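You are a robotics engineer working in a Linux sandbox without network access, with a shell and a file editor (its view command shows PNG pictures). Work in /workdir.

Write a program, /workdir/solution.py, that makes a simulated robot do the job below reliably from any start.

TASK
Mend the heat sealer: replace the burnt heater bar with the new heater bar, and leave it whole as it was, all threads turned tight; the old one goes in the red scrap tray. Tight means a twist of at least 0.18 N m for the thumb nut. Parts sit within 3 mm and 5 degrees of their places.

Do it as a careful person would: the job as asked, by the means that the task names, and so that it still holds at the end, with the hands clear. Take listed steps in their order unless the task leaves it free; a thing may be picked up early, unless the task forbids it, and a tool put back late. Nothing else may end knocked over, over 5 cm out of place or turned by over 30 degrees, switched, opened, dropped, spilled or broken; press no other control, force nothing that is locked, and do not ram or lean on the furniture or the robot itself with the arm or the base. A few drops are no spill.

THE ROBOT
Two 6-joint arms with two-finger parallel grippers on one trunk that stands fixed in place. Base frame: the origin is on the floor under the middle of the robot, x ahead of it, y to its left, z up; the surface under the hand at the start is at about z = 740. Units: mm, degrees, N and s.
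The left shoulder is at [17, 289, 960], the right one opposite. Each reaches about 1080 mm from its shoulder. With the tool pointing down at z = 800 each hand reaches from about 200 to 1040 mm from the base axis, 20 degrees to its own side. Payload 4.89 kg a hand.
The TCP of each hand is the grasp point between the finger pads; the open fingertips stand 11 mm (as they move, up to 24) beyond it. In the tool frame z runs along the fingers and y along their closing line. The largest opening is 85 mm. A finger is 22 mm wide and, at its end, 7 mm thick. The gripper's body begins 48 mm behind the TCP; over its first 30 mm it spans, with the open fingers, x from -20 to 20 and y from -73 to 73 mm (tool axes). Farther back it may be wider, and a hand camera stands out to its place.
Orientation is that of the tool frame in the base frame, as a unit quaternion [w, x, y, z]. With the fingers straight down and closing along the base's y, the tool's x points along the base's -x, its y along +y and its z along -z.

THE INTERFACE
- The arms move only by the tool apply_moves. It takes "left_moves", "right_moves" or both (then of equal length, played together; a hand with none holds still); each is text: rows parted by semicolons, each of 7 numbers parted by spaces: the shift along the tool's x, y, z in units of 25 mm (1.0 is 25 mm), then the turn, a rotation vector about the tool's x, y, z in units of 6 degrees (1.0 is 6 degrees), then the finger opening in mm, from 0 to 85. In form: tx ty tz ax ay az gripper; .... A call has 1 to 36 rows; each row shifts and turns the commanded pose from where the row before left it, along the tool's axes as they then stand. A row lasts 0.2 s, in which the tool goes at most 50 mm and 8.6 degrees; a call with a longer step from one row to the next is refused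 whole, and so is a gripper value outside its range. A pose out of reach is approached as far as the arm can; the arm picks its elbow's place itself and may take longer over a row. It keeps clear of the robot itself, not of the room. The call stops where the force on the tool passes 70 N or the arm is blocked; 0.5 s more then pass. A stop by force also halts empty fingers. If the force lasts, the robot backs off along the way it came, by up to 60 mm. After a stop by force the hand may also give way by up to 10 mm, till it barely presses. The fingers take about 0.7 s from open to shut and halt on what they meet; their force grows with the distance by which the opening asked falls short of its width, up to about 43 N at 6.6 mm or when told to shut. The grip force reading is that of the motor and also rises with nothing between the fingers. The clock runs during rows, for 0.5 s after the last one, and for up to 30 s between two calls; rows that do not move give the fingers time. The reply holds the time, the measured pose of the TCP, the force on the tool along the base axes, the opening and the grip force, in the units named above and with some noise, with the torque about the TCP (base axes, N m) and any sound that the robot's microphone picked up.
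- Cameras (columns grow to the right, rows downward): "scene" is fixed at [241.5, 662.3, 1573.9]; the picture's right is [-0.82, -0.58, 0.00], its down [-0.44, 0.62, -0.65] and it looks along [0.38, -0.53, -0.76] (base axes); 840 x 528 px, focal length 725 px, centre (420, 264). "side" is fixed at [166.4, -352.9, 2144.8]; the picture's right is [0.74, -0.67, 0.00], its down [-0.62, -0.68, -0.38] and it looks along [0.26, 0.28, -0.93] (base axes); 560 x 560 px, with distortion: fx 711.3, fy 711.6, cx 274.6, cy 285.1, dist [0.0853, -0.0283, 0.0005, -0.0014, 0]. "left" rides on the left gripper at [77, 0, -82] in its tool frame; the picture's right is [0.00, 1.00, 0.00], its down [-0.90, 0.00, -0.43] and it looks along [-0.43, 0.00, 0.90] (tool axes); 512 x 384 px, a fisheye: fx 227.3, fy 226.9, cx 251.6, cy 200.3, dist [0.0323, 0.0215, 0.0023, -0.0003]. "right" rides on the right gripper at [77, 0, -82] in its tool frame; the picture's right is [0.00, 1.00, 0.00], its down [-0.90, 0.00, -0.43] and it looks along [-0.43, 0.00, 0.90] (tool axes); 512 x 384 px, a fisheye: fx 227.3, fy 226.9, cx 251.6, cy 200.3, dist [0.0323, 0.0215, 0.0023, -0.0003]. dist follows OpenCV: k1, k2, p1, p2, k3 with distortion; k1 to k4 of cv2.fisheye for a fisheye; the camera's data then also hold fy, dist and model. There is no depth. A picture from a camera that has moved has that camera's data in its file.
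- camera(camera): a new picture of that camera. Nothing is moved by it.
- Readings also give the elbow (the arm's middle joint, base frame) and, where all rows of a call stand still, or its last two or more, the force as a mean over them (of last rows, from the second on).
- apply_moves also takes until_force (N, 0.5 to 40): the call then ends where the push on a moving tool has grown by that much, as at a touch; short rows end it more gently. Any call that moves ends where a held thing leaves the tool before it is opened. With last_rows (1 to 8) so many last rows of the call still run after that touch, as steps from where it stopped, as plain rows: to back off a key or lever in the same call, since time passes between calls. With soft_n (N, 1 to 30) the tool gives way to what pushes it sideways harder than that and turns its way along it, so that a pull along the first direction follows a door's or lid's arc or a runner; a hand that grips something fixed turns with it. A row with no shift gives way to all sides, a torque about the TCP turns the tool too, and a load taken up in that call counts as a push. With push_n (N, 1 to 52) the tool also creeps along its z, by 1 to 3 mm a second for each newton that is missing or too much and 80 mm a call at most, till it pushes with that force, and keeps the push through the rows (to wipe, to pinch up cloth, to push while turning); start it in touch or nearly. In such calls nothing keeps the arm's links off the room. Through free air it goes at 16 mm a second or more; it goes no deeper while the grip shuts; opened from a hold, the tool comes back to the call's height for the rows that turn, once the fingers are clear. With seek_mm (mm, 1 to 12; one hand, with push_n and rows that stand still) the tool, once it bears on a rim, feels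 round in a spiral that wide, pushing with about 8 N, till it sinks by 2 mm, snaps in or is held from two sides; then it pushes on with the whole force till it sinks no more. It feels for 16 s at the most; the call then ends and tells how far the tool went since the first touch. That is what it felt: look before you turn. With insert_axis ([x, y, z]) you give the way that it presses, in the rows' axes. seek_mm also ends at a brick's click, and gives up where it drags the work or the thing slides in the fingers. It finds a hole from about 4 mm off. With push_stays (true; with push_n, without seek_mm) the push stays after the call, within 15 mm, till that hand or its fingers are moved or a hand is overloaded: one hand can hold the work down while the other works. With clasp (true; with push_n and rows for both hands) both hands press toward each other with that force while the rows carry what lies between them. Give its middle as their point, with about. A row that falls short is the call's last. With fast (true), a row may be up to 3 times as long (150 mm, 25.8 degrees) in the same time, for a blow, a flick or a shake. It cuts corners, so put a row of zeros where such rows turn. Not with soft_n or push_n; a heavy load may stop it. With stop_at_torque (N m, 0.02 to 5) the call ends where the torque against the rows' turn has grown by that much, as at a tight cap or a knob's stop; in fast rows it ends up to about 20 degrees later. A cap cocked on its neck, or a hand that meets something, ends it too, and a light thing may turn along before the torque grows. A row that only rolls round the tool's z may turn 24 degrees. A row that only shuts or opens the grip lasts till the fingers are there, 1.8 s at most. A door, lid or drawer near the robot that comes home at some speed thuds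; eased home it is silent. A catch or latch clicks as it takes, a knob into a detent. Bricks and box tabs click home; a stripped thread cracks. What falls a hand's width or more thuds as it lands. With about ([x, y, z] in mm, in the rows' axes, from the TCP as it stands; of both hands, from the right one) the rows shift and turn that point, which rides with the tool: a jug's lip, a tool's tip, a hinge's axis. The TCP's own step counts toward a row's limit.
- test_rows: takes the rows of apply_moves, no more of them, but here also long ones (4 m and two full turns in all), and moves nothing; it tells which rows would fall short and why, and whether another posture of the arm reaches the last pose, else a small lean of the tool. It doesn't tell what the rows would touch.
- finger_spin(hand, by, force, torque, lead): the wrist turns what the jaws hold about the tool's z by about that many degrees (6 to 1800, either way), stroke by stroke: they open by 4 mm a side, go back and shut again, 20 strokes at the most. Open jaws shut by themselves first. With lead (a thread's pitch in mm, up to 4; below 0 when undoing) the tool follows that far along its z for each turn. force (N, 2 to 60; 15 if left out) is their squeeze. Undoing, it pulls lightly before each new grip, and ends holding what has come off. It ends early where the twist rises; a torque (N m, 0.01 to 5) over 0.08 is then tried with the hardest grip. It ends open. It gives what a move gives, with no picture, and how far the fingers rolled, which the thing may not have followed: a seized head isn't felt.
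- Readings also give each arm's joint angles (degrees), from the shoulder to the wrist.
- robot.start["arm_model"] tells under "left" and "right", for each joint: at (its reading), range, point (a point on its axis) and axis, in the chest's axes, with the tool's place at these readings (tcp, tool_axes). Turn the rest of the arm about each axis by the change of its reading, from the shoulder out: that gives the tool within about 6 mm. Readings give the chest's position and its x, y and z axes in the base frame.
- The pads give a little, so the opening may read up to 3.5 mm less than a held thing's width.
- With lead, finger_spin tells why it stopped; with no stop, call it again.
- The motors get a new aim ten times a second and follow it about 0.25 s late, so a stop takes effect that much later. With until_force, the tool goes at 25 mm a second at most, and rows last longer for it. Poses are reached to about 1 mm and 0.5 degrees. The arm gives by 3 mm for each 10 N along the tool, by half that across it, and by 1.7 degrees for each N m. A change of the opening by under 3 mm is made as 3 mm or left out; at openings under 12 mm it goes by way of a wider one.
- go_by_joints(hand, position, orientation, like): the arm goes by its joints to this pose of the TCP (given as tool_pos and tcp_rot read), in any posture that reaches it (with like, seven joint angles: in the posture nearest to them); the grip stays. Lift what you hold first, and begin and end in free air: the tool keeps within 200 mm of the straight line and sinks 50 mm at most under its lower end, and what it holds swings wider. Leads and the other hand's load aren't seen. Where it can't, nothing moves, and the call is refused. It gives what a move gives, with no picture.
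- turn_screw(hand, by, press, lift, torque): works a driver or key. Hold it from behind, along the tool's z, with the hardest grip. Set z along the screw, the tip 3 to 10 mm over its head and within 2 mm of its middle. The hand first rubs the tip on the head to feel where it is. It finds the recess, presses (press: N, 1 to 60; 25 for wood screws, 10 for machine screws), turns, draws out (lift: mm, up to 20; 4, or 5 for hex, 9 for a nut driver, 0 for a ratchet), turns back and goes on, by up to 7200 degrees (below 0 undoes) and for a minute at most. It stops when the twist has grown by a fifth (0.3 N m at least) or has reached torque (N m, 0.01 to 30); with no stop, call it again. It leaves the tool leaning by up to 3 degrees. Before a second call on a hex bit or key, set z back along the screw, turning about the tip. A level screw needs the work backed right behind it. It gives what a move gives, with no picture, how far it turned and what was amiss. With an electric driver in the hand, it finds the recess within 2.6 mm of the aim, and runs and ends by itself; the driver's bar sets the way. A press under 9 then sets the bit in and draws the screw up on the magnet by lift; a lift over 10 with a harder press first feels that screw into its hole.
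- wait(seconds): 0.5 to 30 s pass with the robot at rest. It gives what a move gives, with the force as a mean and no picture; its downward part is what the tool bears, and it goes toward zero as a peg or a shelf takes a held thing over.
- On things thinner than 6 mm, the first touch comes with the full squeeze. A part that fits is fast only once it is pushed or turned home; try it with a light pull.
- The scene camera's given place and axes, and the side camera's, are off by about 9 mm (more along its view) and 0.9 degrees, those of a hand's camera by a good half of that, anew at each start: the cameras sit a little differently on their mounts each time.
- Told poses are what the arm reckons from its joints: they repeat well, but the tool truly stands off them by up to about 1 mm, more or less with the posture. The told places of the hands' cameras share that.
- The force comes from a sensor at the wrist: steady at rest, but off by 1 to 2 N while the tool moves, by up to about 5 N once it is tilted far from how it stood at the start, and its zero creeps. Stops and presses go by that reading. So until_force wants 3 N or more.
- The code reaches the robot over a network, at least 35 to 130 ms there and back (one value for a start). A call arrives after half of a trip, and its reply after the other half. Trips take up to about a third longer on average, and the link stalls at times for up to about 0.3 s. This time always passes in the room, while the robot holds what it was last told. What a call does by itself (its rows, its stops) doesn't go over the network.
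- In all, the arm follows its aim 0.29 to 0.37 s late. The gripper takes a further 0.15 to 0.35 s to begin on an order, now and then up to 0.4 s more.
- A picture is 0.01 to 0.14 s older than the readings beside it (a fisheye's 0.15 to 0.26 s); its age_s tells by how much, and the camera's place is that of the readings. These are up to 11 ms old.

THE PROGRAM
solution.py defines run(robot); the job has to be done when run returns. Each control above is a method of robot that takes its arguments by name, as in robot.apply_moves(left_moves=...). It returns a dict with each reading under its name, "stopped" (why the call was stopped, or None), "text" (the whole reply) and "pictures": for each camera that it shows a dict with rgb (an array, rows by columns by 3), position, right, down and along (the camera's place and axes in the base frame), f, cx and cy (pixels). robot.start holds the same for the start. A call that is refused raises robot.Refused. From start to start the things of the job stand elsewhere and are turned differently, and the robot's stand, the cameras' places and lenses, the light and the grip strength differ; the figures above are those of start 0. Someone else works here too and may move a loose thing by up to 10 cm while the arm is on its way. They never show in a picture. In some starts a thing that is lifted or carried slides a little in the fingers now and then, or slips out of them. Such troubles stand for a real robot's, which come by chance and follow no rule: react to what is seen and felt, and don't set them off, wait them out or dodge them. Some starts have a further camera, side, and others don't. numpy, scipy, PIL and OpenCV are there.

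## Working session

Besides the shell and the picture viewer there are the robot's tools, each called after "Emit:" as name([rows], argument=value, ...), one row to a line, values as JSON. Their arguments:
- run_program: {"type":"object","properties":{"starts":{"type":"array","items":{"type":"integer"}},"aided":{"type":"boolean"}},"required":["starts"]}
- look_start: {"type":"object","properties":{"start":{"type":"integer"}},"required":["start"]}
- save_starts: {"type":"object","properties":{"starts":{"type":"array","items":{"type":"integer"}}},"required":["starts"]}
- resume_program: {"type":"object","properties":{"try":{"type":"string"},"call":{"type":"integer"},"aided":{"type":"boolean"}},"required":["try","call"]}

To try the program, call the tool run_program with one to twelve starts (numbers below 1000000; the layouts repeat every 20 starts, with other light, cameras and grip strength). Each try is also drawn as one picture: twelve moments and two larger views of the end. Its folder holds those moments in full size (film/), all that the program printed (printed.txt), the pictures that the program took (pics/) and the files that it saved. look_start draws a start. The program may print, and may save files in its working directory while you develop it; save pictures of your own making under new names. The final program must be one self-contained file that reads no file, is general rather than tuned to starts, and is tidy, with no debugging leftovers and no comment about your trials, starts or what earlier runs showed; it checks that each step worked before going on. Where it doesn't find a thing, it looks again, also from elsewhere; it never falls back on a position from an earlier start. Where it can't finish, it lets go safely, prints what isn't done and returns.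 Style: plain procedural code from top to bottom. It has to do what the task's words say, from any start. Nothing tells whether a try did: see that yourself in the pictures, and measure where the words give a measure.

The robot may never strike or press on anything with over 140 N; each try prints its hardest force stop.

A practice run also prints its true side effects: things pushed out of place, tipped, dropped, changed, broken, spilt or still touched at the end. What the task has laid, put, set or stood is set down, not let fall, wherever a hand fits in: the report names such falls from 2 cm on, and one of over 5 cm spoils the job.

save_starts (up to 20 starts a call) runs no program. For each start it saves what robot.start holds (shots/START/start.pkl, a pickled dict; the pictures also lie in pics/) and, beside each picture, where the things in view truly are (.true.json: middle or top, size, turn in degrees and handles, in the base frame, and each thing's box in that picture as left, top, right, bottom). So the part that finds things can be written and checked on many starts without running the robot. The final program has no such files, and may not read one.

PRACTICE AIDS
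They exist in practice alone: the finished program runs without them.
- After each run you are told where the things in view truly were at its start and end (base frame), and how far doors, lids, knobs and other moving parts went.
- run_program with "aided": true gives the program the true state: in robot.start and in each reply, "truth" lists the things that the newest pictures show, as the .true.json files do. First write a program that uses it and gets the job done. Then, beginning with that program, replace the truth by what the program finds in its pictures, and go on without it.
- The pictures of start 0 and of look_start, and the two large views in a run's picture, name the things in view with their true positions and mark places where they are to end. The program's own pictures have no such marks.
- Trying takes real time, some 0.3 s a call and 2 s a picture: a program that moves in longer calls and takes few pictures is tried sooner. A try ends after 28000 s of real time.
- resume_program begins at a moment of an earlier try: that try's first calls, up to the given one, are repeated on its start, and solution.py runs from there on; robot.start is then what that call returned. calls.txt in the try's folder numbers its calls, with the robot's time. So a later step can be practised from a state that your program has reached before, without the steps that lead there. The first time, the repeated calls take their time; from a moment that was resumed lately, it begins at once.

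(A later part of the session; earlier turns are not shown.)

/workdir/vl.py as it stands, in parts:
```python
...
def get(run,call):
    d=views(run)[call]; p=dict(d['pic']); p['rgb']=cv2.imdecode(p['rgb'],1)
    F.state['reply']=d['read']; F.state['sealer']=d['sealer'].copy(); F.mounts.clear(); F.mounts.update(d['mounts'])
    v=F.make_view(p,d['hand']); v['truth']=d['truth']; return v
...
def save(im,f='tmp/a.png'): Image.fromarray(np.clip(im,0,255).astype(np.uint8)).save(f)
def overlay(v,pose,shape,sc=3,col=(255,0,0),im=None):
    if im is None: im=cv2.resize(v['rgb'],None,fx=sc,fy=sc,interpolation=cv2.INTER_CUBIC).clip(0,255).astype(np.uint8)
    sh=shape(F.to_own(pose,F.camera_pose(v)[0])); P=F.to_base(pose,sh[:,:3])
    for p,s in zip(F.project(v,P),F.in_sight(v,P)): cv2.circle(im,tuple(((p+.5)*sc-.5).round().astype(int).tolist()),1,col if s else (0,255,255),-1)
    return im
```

View /workdir/tmp/a.png

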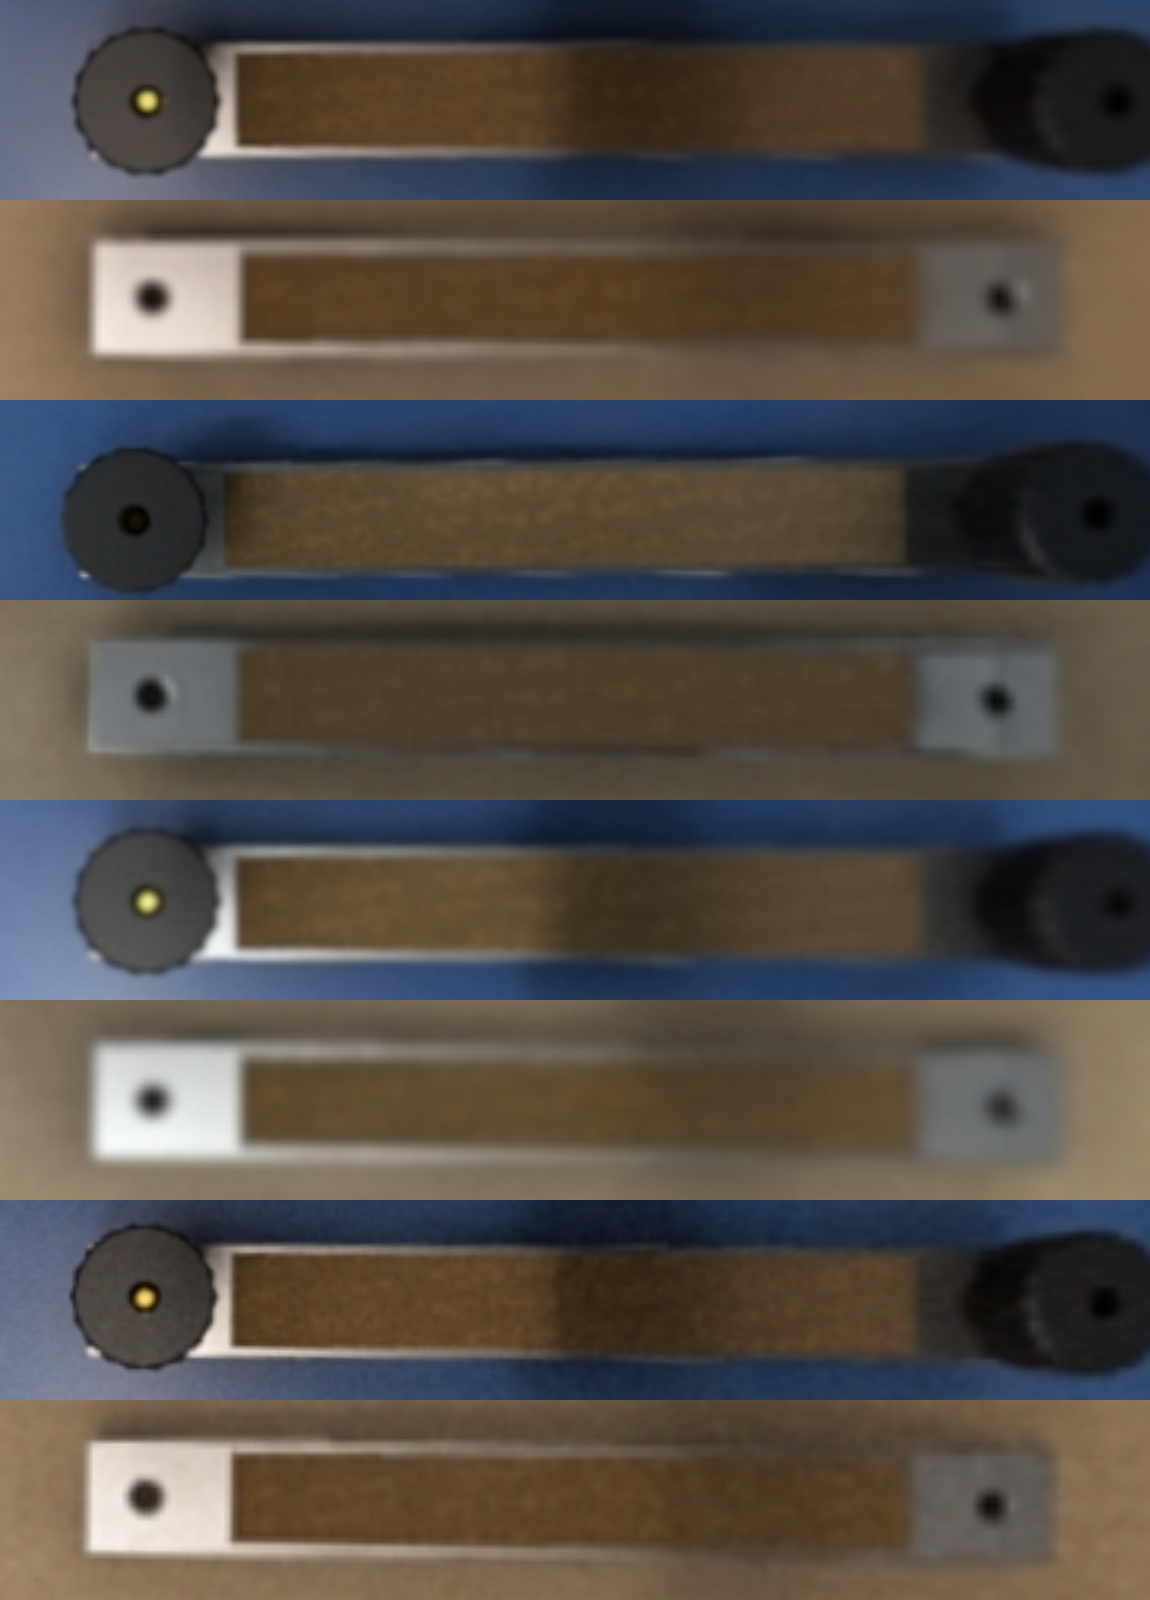

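```bash
cd /workdir; grep -v "^\[[0-9]* t[0-9]*\] [lr] n" runs/013_start12/log.txt | grep -v camera | cut -c1-190 | sed -n '1,46p'; grep -n "fit_strip (right, new" runs/013_start12/log.txt | head -2; grep -A60 -m1 ">> fit_strip (right, new" runs/013_start12/log.txt | grep "fit_pose\|spot_part" | cut -c1-190
```

```text
[0 t0]    spot_sealer (view, (520, 0), 400, 4.00) -> (0.74, [564.  -8. 796.   0.   0.])
[0 t0]    spot_sealer (view, (520, 0), 400, 4.00) -> (0.74, [584.6  -63.65 796.     4.     0.  ])
[0 t0]    spot_sealer (view, (520, 0), 400, 4.00) -> (0.76, [588.  -4. 796.   0.   0.])
[0 t0]    spot_sealer (view, (520, 0), 400, 4.00) -> (0.99, [572. -40. 796.   0.   0.])
[0 t0] >> bring_in (right, ([572. -40. 796.   0.   0.], [588.  -4. 796.   0.   0.], [564.  -8. 796.   0.   0.], [584.6  -63.65 796.     4.     0.  ]), True)
[3 t8]    spot_sealer (view, [572. -40. 796.   0.   0.], 250) -> (1.00, [578. -58. 796.   0.   0.])
[3 t8]    fit_pose ((view), sealer_shape, [578. -58. 796.   0.   0.], (5, 5, 0.01, 2)) -> ([581.89 -56.3  796.     0.02   0.  ], 0.50)
[5 t10]    spot_sealer (view, [578. -58. 796.   0.   0.], 250) -> (1.00, [578. -58. 796.   0.   0.])
[5 t10]    fit_pose ((view), sealer_shape, [578. -58. 796.   0.   0.], (5, 5, 0.01, 2)) -> ([581.91 -54.88 796.     0.13  -0.  ], 0.50)
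[7 t11]    spot_sealer (view, [578. -58. 796.   0.   0.], 250) -> (1.00, [578. -56. 796.   0.   0.])
[7 t11]    fit_pose ((view), sealer_shape, [578. -56. 796.   0.   0.], (5, 5, 0.01, 2)) -> ([582.1  -54.79 796.     0.13  -0.  ], 0.50)
[9 t13]    spot_sealer (view, [588.  -4. 796.   0.   0.], 250) -> (1.00, [586. -56. 796.   0.   0.])
[11 t15]    spot_sealer (view, [586. -56. 796.   0.   0.], 250) -> (0.99, [578. -56. 796.   0.   0.])
[11 t15]    fit_pose ((view), sealer_shape, [578. -56. 796.   0.   0.], (5, 5, 0.01, 2)) -> ([582.23 -56.94 796.    -0.02  -0.  ], 0.50)
[13 t17]    spot_sealer (view, [578. -56. 796.   0.   0.], 250) -> (1.00, [578. -56. 796.   0.   0.])
[13 t17]    fit_pose ((view), sealer_shape, [578. -56. 796.   0.   0.], (5, 5, 0.01, 2)) -> ([582.03 -56.77 796.    -0.04  -0.  ], 0.50)
[15 t19]    spot_sealer (view, [564.  -8. 796.   0.   0.], 250) -> (1.00, [578. -56. 796.   0.   0.])
[17 t21]    spot_sealer (view, [578. -56. 796.   0.   0.], 250) -> (1.00, [578. -56. 796.   0.   0.])
[17 t21]    fit_pose ((view), sealer_shape, [578. -56. 796.   0.   0.], (5, 5, 0.01, 2)) -> ([582.26 -54.62 796.     0.1   -0.  ], 0.50)
[19 t22]    spot_sealer (view, [578. -56. 796.   0.   0.], 250) -> (1.00, [578. -56. 796.   0.   0.])
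[19 t22]    fit_pose ((view), sealer_shape, [578. -56. 796.   0.   0.], (5, 5, 0.01, 2)) -> ([582.16 -54.63 796.     0.1   -0.  ], 0.50)
[21 t24]    spot_sealer (view, [584.6  -63.65 796.     4.     0.  ], 250) -> (0.99, [578.6  -55.65 796.     0.     0.  ])
[21 t24]    fit_pose ((view), sealer_shape, [578.6  -55.65 796.     0.     0.  ], (5, 5, 0.01, 2)) -> ([582.29 -54.8  796.     0.12  -0.  ], 0.50)
[23 t26]    spot_sealer (view, [578.6  -55.65 796.     0.     0.  ], 250) -> (1.00, [578.6  -55.65 796.     0.     0.  ])
[23 t26]    fit_pose ((view), sealer_shape, [578.6  -55.65 796.     0.     0.  ], (5, 5, 0.01, 2)) -> ([582.19 -56.69 796.    -0.02  -0.  ], 0.50)
[25 t28]    spot_sealer (view, [578.6  -55.65 796.     0.     0.  ], 250) -> (1.00, [578.6  -55.65 796.     0.     0.  ])
[25 t28]    fit_pose ((view), sealer_shape, [578.6  -55.65 796.     0.     0.  ], (5, 5, 0.01, 2)) -> ([582.2  -56.67 796.    -0.02  -0.  ], 0.50)
[27 t30]    spot_sealer (view, [480.   0.], 250) -> (1.00, [574. -56. 796.   0.   0.])
[29 t32]    spot_sealer (view, [574. -56. 796.   0.   0.], 250) -> (1.00, [578. -56. 796.   0.   0.])
[29 t32]    fit_pose ((view), sealer_shape, [578. -56. 796.   0.   0.], (5, 5, 0.01, 2)) -> ([581.95 -56.85 796.     0.01  -0.  ], 0.50)
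[31 t34]    spot_sealer (view, [578. -56. 796.   0.   0.], 250) -> (1.00, [578. -56. 796.   0.   0.])
[31 t34]    fit_pose ((view), sealer_shape, [578. -56. 796.   0.   0.], (5, 5, 0.01, 2)) -> ([582.06 -56.82 796.    -0.03  -0.  ], 0.50)
[33 t37]    spot_sealer (view, [ 480. -200.], 250) -> (0.59, [500. -62. 796.   0.   0.])
[35 t40]    spot_sealer (view, [500. -62. 796.   0.   0.], 250) -> (1.00, [576. -58. 796.   0.   0.])
[37 t42]    spot_sealer (view, [576. -58. 796.   0.   0.], 250) -> (1.00, [578. -56. 796.   0.   0.])
[37 t42]    fit_pose ((view), sealer_shape, [578. -56. 796.   0.   0.], (5, 5, 0.01, 2)) -> ([582.28 -54.85 796.     0.1   -0.  ], 0.50)
[39 t46]    spot_sealer (view, [480. 200.], 250) -> (0.44, [500.65 -39.53 796.   -12.     0.  ])
[39 t46] >> clear_hand (right)
[40 t48]    clear_hand  -> None
[40 t48] >> bring_in (right, ([572. -40. 796.   0.   0.], [588.  -4. 796.   0.   0.], [564.  -8. 796.   0.   0.], [584.6  -63.65 796.     4.     0.  ]), True)
[43 t53]    spot_sealer (view, [572. -40. 796.   0.   0.], 250) -> (1.00, [578. -56. 796.   0.   0.])
[43 t53]    fit_pose ((view), sealer_shape, [578. -56. 796.   0.   0.], (5, 5, 0.01, 2)) -> ([581.79 -56.63 796.    -0.02  -0.  ], 0.56)
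[43 t53]    fit_pose ((view), sealer_shape, [578. -56. 796.   0.   0.], (5, 5, 0.01, 2)) -> ([581.79 -56.63 796.    -0.02  -0.  ], 0.56)
[51 t67]    fit_pose ((view, view, view, view), sealer_shape, [581.79 -56.63 796.    -0.02  -0.     0.     0.     0.     0.     0.     0.  ], (8, 8, 0.01, 3)) -> ([578.97 -49.52 796.     0.3
[55 t79]    fit_pose ((view, view, view, view), sealer_shape, [578.97 -49.52 795.59   0.38   0.01   0.     0.     0.     0.     0.     0.  ], (8, 8, 0.01, 3)) -> ([578.98 -49.51 795.59   0.3
[55 t79]    bring_in  -> None
323:[237 t478] >> fit_strip (right, new bar, None)
363:[256 t512] >> fit_strip (right, new bar, None)
[241 t483]    fit_pose ((view), new_bar_shape, [591.9   30.29 751.6    6.     0.  ], (5, 5, 0.01, 3)) -> ([592.17  32.92 751.6    8.06   0.  ], 0.21)
[241 t483]    spot_part (view, new bar, [ 600.18 -249.37 1015.6 ], 280) -> None
[243 t486]    fit_pose ((view), new_bar_shape, [590.06 181.62 751.6    0.     0.  ], (5, 5, 0.01, 3)) -> ([590.42 189.81 751.6   -1.34  -0.  ], 0.29)
[243 t486]    spot_part (view, new bar, [ 599.06  -49.38 1015.6 ], 280) -> None
[245 t489]    fit_pose ((view), new_bar_shape, [598.11 180.62 751.6    0.     0.  ], (5, 5, 0.01, 3)) -> ([590.83 171.22 751.6    0.59  -0.  ], 0.21)
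[245 t489]    spot_part (view, new bar, [ 598.11  120.62 1015.6 ], 280) -> None
[247 t495]    fit_pose ((view), new_bar_shape, [ 487.38 -194.37  751.6   -81.      0.  ], (5, 5, 0.01, 3)) -> ([ 490.96 -185.62  751.6   -88.1    -0.  ], 0.10)
[247 t495]    spot_part (view, new bar, [ 710.46 -298.76 1015.6 ], 280) -> None
[249 t498]    fit_pose ((view), new_bar_shape, [ 273.58 -321.53  751.6   -84.      0.  ], (5, 5, 0.01, 3)) -> ([ 281.04 -316.11  751.6   -81.22    0.  ], 0.03)
[249 t498]    spot_part (view, new bar, [ 490.74 -349.99 1015.6 ], 280) -> None
[251 t502]    fit_pose ((view), new_bar_shape, [ 250.51 -193.1   751.6   -90.      0.  ], (5, 5, 0.01, 3)) -> ([ 247.91 -193.08  751.6   -88.35   -0.  ], 0.05)
[251 t502]    spot_part (view, new bar, [ 469.51 -130.1  1015.6 ], 280) -> None
[253 t505]    fit_pose ((view), new_bar_shape, [694.49  51.93 751.6    9.     0.  ], (5, 5, 0.01, 3)) -> ([681.06  46.25 751.6   14.44  -0.  ], 0.33)
[253 t505]    spot_part (view, new bar, [ 468.33   79.89 1015.6 ], 280) -> None
[255 t510]    fit_pose ((view), new_bar_shape, [ 639.3  -602.26  751.6   -90.      0.  ], (5, 5, 0.01, 3)) -> ([ 633.4  -603.94  751.6   -95.62    0.  ], 0.00)
[255 t510]    spot_part (view, new bar, [ 621.3  -449.26 1015.6 ], 280) -> None
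[260 t517]    fit_pose ((view), new_bar_shape, [591.9   30.29 751.6    6.     0.  ], (5, 5, 0.01, 3)) -> ([600.7   32.39 751.6    9.21  -0.  ], 0.19)
[260 t517]    spot_part (view, new bar, [ 600.18 -249.37 1015.6 ], 280) -> None
[262 t520]    fit_pose ((view), new_bar_shape, [590.06 181.62 751.6    0.     0.  ], (5, 5, 0.01, 3)) -> ([590.01 190.18 751.6   -1.33  -0.  ], 0.31)
[262 t520]    spot_part (view, new bar, [ 599.06  -49.38 1015.6 ], 280) -> None
[264 t523]    fit_pose ((view), new_bar_shape, [586.11 234.62 751.6    0.     0.  ], (5, 5, 0.01, 3)) -> ([591.93 226.74 751.6   -1.34   0.  ], 0.25)
[264 t523]    spot_part (view, new bar, [ 598.11  120.62 1015.6 ], 280) -> None
[266 t528]    fit_pose ((view), new_bar_shape, [ 486.22 -196.14  751.6   -78.      0.  ], (5, 5, 0.01, 3)) -> ([ 492.03 -189.25  751.6   -79.51   -0.  ], 0.09)
[266 t528]    spot_part (view, new bar, [ 710.46 -298.76 1015.6 ], 280) -> None
```

```bash
cd /workdir && python3 - <<'E'
from vl import *
v=get('013_start12',5); a=overlay(v,np.array([581.91,-54.88,796,.13,0]),F.sealer_shape,2)
b=[cv2.resize(get('013_start12',c)['rgb'],None,fx=1,fy=1) for c in(243,245,253,251)]
save(np.hstack([a,np.vstack([np.hstack(b[:2]),np.hstack(b[2:])])]))
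E
```

```text
(no output)
```

View /workdir/tmp/a.png

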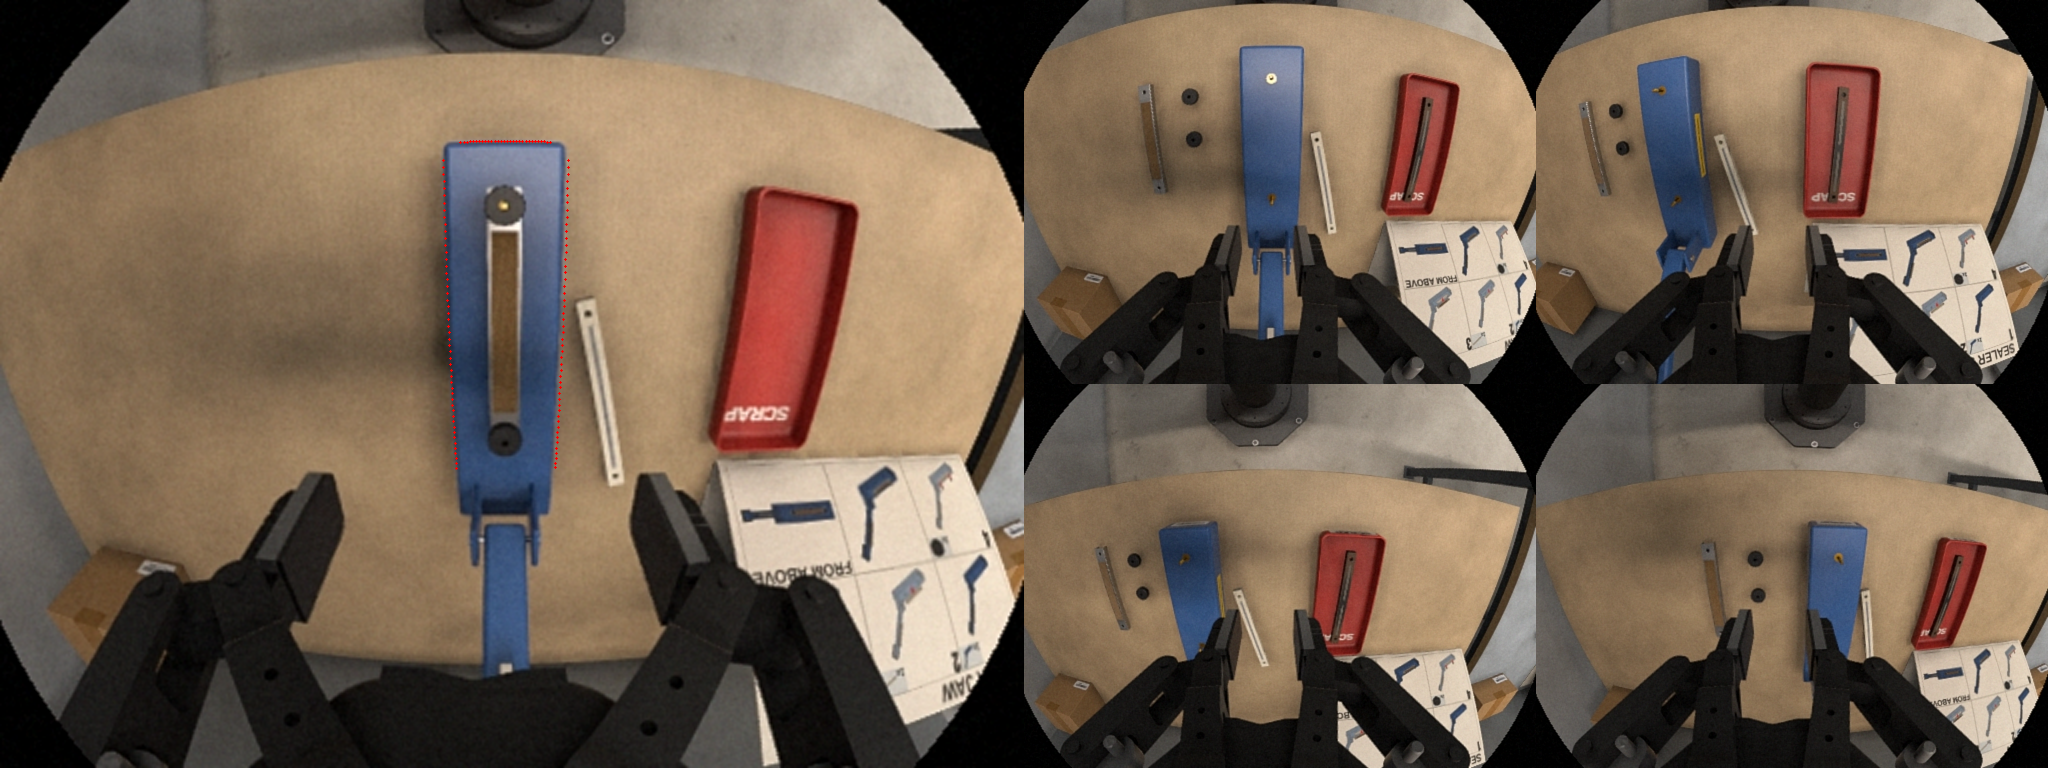

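```bash
cd /workdir && n=$(grep -n "plan_grip (new" runs/013_start12/log.txt | head -1 | cut -d: -f1); sed -n "$n,+75p" runs/013_start12/log.txt | grep -v "camera\|fit_pose" | cut -c1-170; for s in 0 18; do grep -A12 ">> slide_on" runs/013_start$s/log.txt | grep "until\|slide_on" | cut -c1-150; done
```

```text
[329 t641]    plan_grip (new bar, [667.43  42.69 751.6   14.38  -0.  ]) -> ([686.8   47.66 766.1 ], 14.38, False)
[330 t642] r n2  [468.7, 80.4, 1016.2] e [0.6 0.8 0.1] yaw0.3 F [1.1, 0.5, 0.2] T [-0.1, 0.18, 0.0] w 44.9  
[331 t647] r n18  [687.4, 47.8, 831.9] e [0.6 0.1 0.8] yaw14.2 F [1.1, 0.6, 0.5] T [-0.08, 0.18, 0.01] w 45.2  
[332 t647]    spot_part (view, new bar, [667.43  42.69 751.6   14.38  -0.  ], 120) -> [666.91  41.31 751.6   14.42  -0.  ]
[332 t647]    plan_grip (new bar, [666.91  41.31 751.6   14.42  -0.  ]) -> ([686.28  46.29 766.1 ], 14.42, False)
[333 t649] r n5  [686.7, 47.1, 794.0] e [ 0.4  0.8 -0.1] yaw14.7 F [1.0, 0.6, 0.5] T [-0.1, 0.16, -0.01] w 26.1  
[334 t650] r n3  [685.8, 46.2, 790.0] e [-0.5 -0.1 -0.1] yaw14.7 F [1.2, 0.6, 1.1] T [-0.1, 0.2, 0.0] w 26.1  
[335 t653] r n8 {'until_force': 6} [685.7, 46.1, 766.1] e [-0.4 -0.2  0. ] yaw14.7 F [0.6, 0.4, 0.9] T [-0.08, 0.14, 0.02] w 26.1  
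[336 t654] r n2  [685.7, 46.1, 766.2] e [-0.4 -0.2  0.1] yaw14.3 F [1.0, 0.7, 1.1] T [-0.11, 0.16, 0.01] w 16.0  
[336 t654] >> clear_hand (right)
[336 t654] >> lay_aside (right, ([ 580.67 -337.48  739.6 ], [ 516.67 -337.84  739.6 ], [ 548.96 -389.66  739.6 ]))
[337 t662] r n36  [579.8, -337.3, 831.9] e [-0.9  0.2 35.8] yaw0.3 F [0.8, 0.9, 0.5] T [-0.14, 0.12, 0.01] w 16.0  
[338 t664] r n4  [579.9, -337.6, 796.5] e [-0.8 -0.1  0.4] yaw0.3 F [1.3, 0.5, 0.5] T [-0.1, 0.2, 0.03] w 16.0  
[339 t666] r n6 {'until_force': 6} [579.6, -338.2, 773.5] e [-0.3 -0.6  0.4] yaw0.3 F [1.0, 0.4, 3.5] T [-0.01, 0.6, -0.03] w 16.0  
[340 t668] r n8 {'until_force': 5} [580.1, -338.2, 768.4] e [ 0.2 -0.6  7.3] yaw0.3 F [1.4, 0.8, 1.6] T [-0.13, 0.41, 0.01] w 16.0 stopped in row 7 (right hand): the forc
[340 t668]    set_down (right, [ 580.67 -337.48  739.6 ], 0.32) -> 2.30
[341 t669] r n2  [580.0, -338.2, 768.4] e [-0.1  0.   0. ] yaw-0.1 F [1.4, 0.4, 1.0] T [-0.08, 0.23, 0.01] w 25.0  
[342 t671] r n4  [579.0, -337.3, 803.4] e [-1.1  0.9  0. ] yaw-0.1 F [0.7, 0.5, 0.0] T [-0.09, 0.12, 0.0] w 25.0  
[342 t671]    lay_aside  -> [ 580.67 -337.48  739.6 ]
[343 t672] r n2  [579.0, -337.3, 803.4] e [0. 0. 0.] yaw-0.1 F [0.6, 0.3, 0.2] T [-0.05, 0.11, 0.0] w 40.2  
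[343 t672]    clear_hand  -> None
[343 t672] >> fit_strip (right, new bar, None)
[344 t676] r n14  [599.9, -249.4, 1015.4] e [-0.3 -0.  -0.2] yaw0.3 F [0.7, -0.2, 0.7] T [0.0, 0.12, 0.01] w 40.2  
[345 t676]    free_places (right, new bar) -> ([ 581.1  -413.48  739.6 ], [ 517.1  -413.84  739.6 ], [ 549.39 -465.66  739.6 ])
[345 t676] >> pick_up (right, new bar, None)
[346 t678] r n6  [600.8, -249.9, 1015.4] e [ 0.6 -0.5 -0.2] yaw0.3 F [0.8, 0.3, 0.6] T [-0.05, 0.16, -0.01] w 40.2  
[347 t678]    spot_part (view, new bar, [ 600.18 -249.37 1015.6 ], 280) -> [ 560.51 -337.79  751.6     0.7     0.  ]
[347 t678]    plan_grip (new bar, [ 560.51 -337.79  751.6     0.7     0.  ]) -> ([ 560.51 -337.79  766.1 ], 0.70, True)
[348 t680] r n2  [600.7, -249.8, 1015.4] e [ 0.2 -0.2 -0.1] yaw0.5 F [1.2, 0.2, 0.5] T [-0.04, 0.2, 0.0] w 44.9  
[349 t683] r n13  [561.9, -338.4, 831.7] e [ 1.4 -0.6  0.6] yaw0.8 F [1.2, 0.1, 1.0] T [-0.05, 0.18, 0.01] w 44.9  
[350 t683]    spot_part (view, new bar, [ 560.51 -337.79  751.6     0.7     0.  ], 120) -> [ 560.11 -337.8   751.6     0.74   -0.  ]
[350 t683]    plan_grip (new bar, [ 560.11 -337.8   751.6     0.74   -0.  ]) -> ([ 560.11 -337.8   766.1 ], 0.74, True)
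[351 t685] r n5  [559.8, -337.5, 793.7] e [-0.3  0.3 -0.4] yaw0.8 F [1.1, 0.5, 1.0] T [-0.08, 0.19, 0.0] w 26.1  
[352 t687] r n3  [560.2, -337.7, 789.6] e [ 0.1  0.1 -0.5] yaw0.8 F [1.0, 0.2, 0.7] T [-0.06, 0.16, 0.03] w 26.1  
[353 t689] r n8 {'until_force': 6} [560.3, -337.4, 765.9] e [ 0.2  0.4 -0.2] yaw0.8 F [1.1, 0.3, 0.9] T [-0.06, 0.17, 0.01] w 26.1  
[354 t690] r n2  [560.4, -337.4, 766.0] e [ 0.3  0.4 -0.1] yaw0.8 F [1.3, 0.5, 1.1] T [-0.09, 0.19, 0.01] w 16.0  
[354 t690]    pick_up  -> None
[354 t690] >> seat_strip (right, new bar)
[355 t696] r n27  [579.0, -50.0, 867.8] e [-0.1 -0.5  0.2] yaw0.3 F [1.2, 0.0, -0.1] T [-0.03, 0.16, 0.0] w 16.0  
[356 t696]    held_pose (view, new bar) -> [578.41 -49.35 851.76   0.59   0.02]
[356 t696] >> slide_on (right, [579.74 -50.13 823.64], [[-1.   -0.   -0.  ]
 [-0.    1.    0.01]
 [ 0.    0.01 -1.  ]], 28.00)
[357 t698] r n3  [580.1, -50.0, 853.8] e [0.4 0.1 0.2] yaw0.3 F [1.0, 0.3, 0.6] T [-0.09, 0.15, 0.0] w 16.0  
[358 t699] r n3  [579.5, -50.6, 852.6] e [-0.2 -0.5 -0. ] yaw-0.2 F [0.9, 0.2, 0.1] T [-0.04, 0.16, -0.01] w 16.0  
[359 t700] r n3  [579.5, -50.8, 851.3] e [-0.2 -0.7 -0.3] yaw-0.2 F [1.1, 0.4, 0.3] T [-0.09, 0.21, 0.0] w 16.0  
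[360 t708] r n36 {'until_force': 4} [579.9, -50.7, 825.5] e [ 0.2 -0.4  4.9] yaw-0.2 F [1.1, 0.1, 0.2] T [-0.02, 0.19, 0.02] w 16.0  
[361 t710] r n9 {'until_force': 4} [579.5, -50.1, 824.1] e [-0.2  0.2  3.5] yaw-0.1 F [1.1, 0.4, 1.0] T [-0.09, 0.12, 0.05] w 16.0 stopped in row 7 (right hand): the forc
[361 t710]    slide_on  -> True
[362 t712] r n2  [579.5, -50.1, 824.1] e [0. 0. 0.] yaw-0.1 F [1.0, 0.5, 0.6] T [-0.08, 0.18, 0.02] w 25.0  
[363 t713] r n4  [579.2, -49.7, 859.2] e [-0.3  0.4  0.1] yaw-0.1 F [1.1, 0.6, 0.1] T [-0.09, 0.2, -0.02] w 25.0  
[363 t713]    seat_strip  -> None
[364 t715] r n2  [579.3, -49.7, 859.2] e [0.1 0.  0. ] yaw-0.1 F [1.2, 0.2, 0.2] T [-0.03, 0.22, -0.02] w 44.9  
[365 t717] r n6  [579.3, -49.9, 867.7] e [ 0.1 -0.4  0.1] yaw0.5 F [1.6, 0.6, -0.1] T [-0.1, 0.26, -0.04] w 44.9  
[366 t717]    is_seated (right, new bar) -> True
[366 t717]    fit_strip  -> None
[366 t717] >> fit_strip (right, cover, [ 580.34 -257.52  739.6 ])
[367 t720] r n15  [600.3, -249.7, 1015.4] e [-0.1 -0.4 -0.2] yaw0.3 F [1.0, 1.0, 0.8] T [-0.14, 0.19, 0.0] w 44.9  
[368 t720]    free_places (right, cover) -> ([ 580.9  -337.46  739.6 ], [ 520.9  -337.82  739.6 ], [ 557.24 -393.6   739.6 ])
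[368 t720] >> pick_up (right, cover, [ 580.34 -257.52  739.6 ])
[369 t723] r n8  [580.9, -258.0, 925.9] e [ 0.6 -0.5  0.3] yaw0.3 F [0.8, 0.8, 1.1] T [-0.11, 0.15, 0.0] w 44.9  
[210 t472] >> slide_on (right, [ 529.2  -100.32  821.8 ], [[-1.    0.   -0.  ]
[214 t484] r n36 {'until_force': 4} [528.9, -100.4, 824.3] e [-0.4 -0.2  5.5] yaw-0.0 F [0.3, 0.3, -0.5] T [-0.06, 0.04, 0.02] w 15.9  
[215 t486] r n9 {'until_force': 4} [529.0, -100.6, 821.8] e [-0.3 -0.4  3. ] yaw-0.0 F [0.7, 0.2, 0.3] T [-0.03, 0.1, 0.01] w 15.9 stopped in row 8 (r
[215 t486]    slide_on  -> True
[216 t456] >> slide_on (right, [ 529.95 -100.04  821.35], [[-1.    0.   -0.  ]
[220 t468] r n36 {'until_force': 4} [529.9, -100.1, 824.1] e [-0.1  0.1  5.8] yaw0.1 F [0.0, -0.1, 0.5] T [0.02, 0.01, 0.01] w 16.0  
[221 t470] r n9 {'until_force': 4} [530.5, -100.0, 822.2] e [0.5 0.2 3.9] yaw0.1 F [0.5, 0.4, 0.4] T [-0.04, -0.01, 0.01] w 16.0 stopped in row 7 (rig
[221 t470]    slide_on  -> True
```

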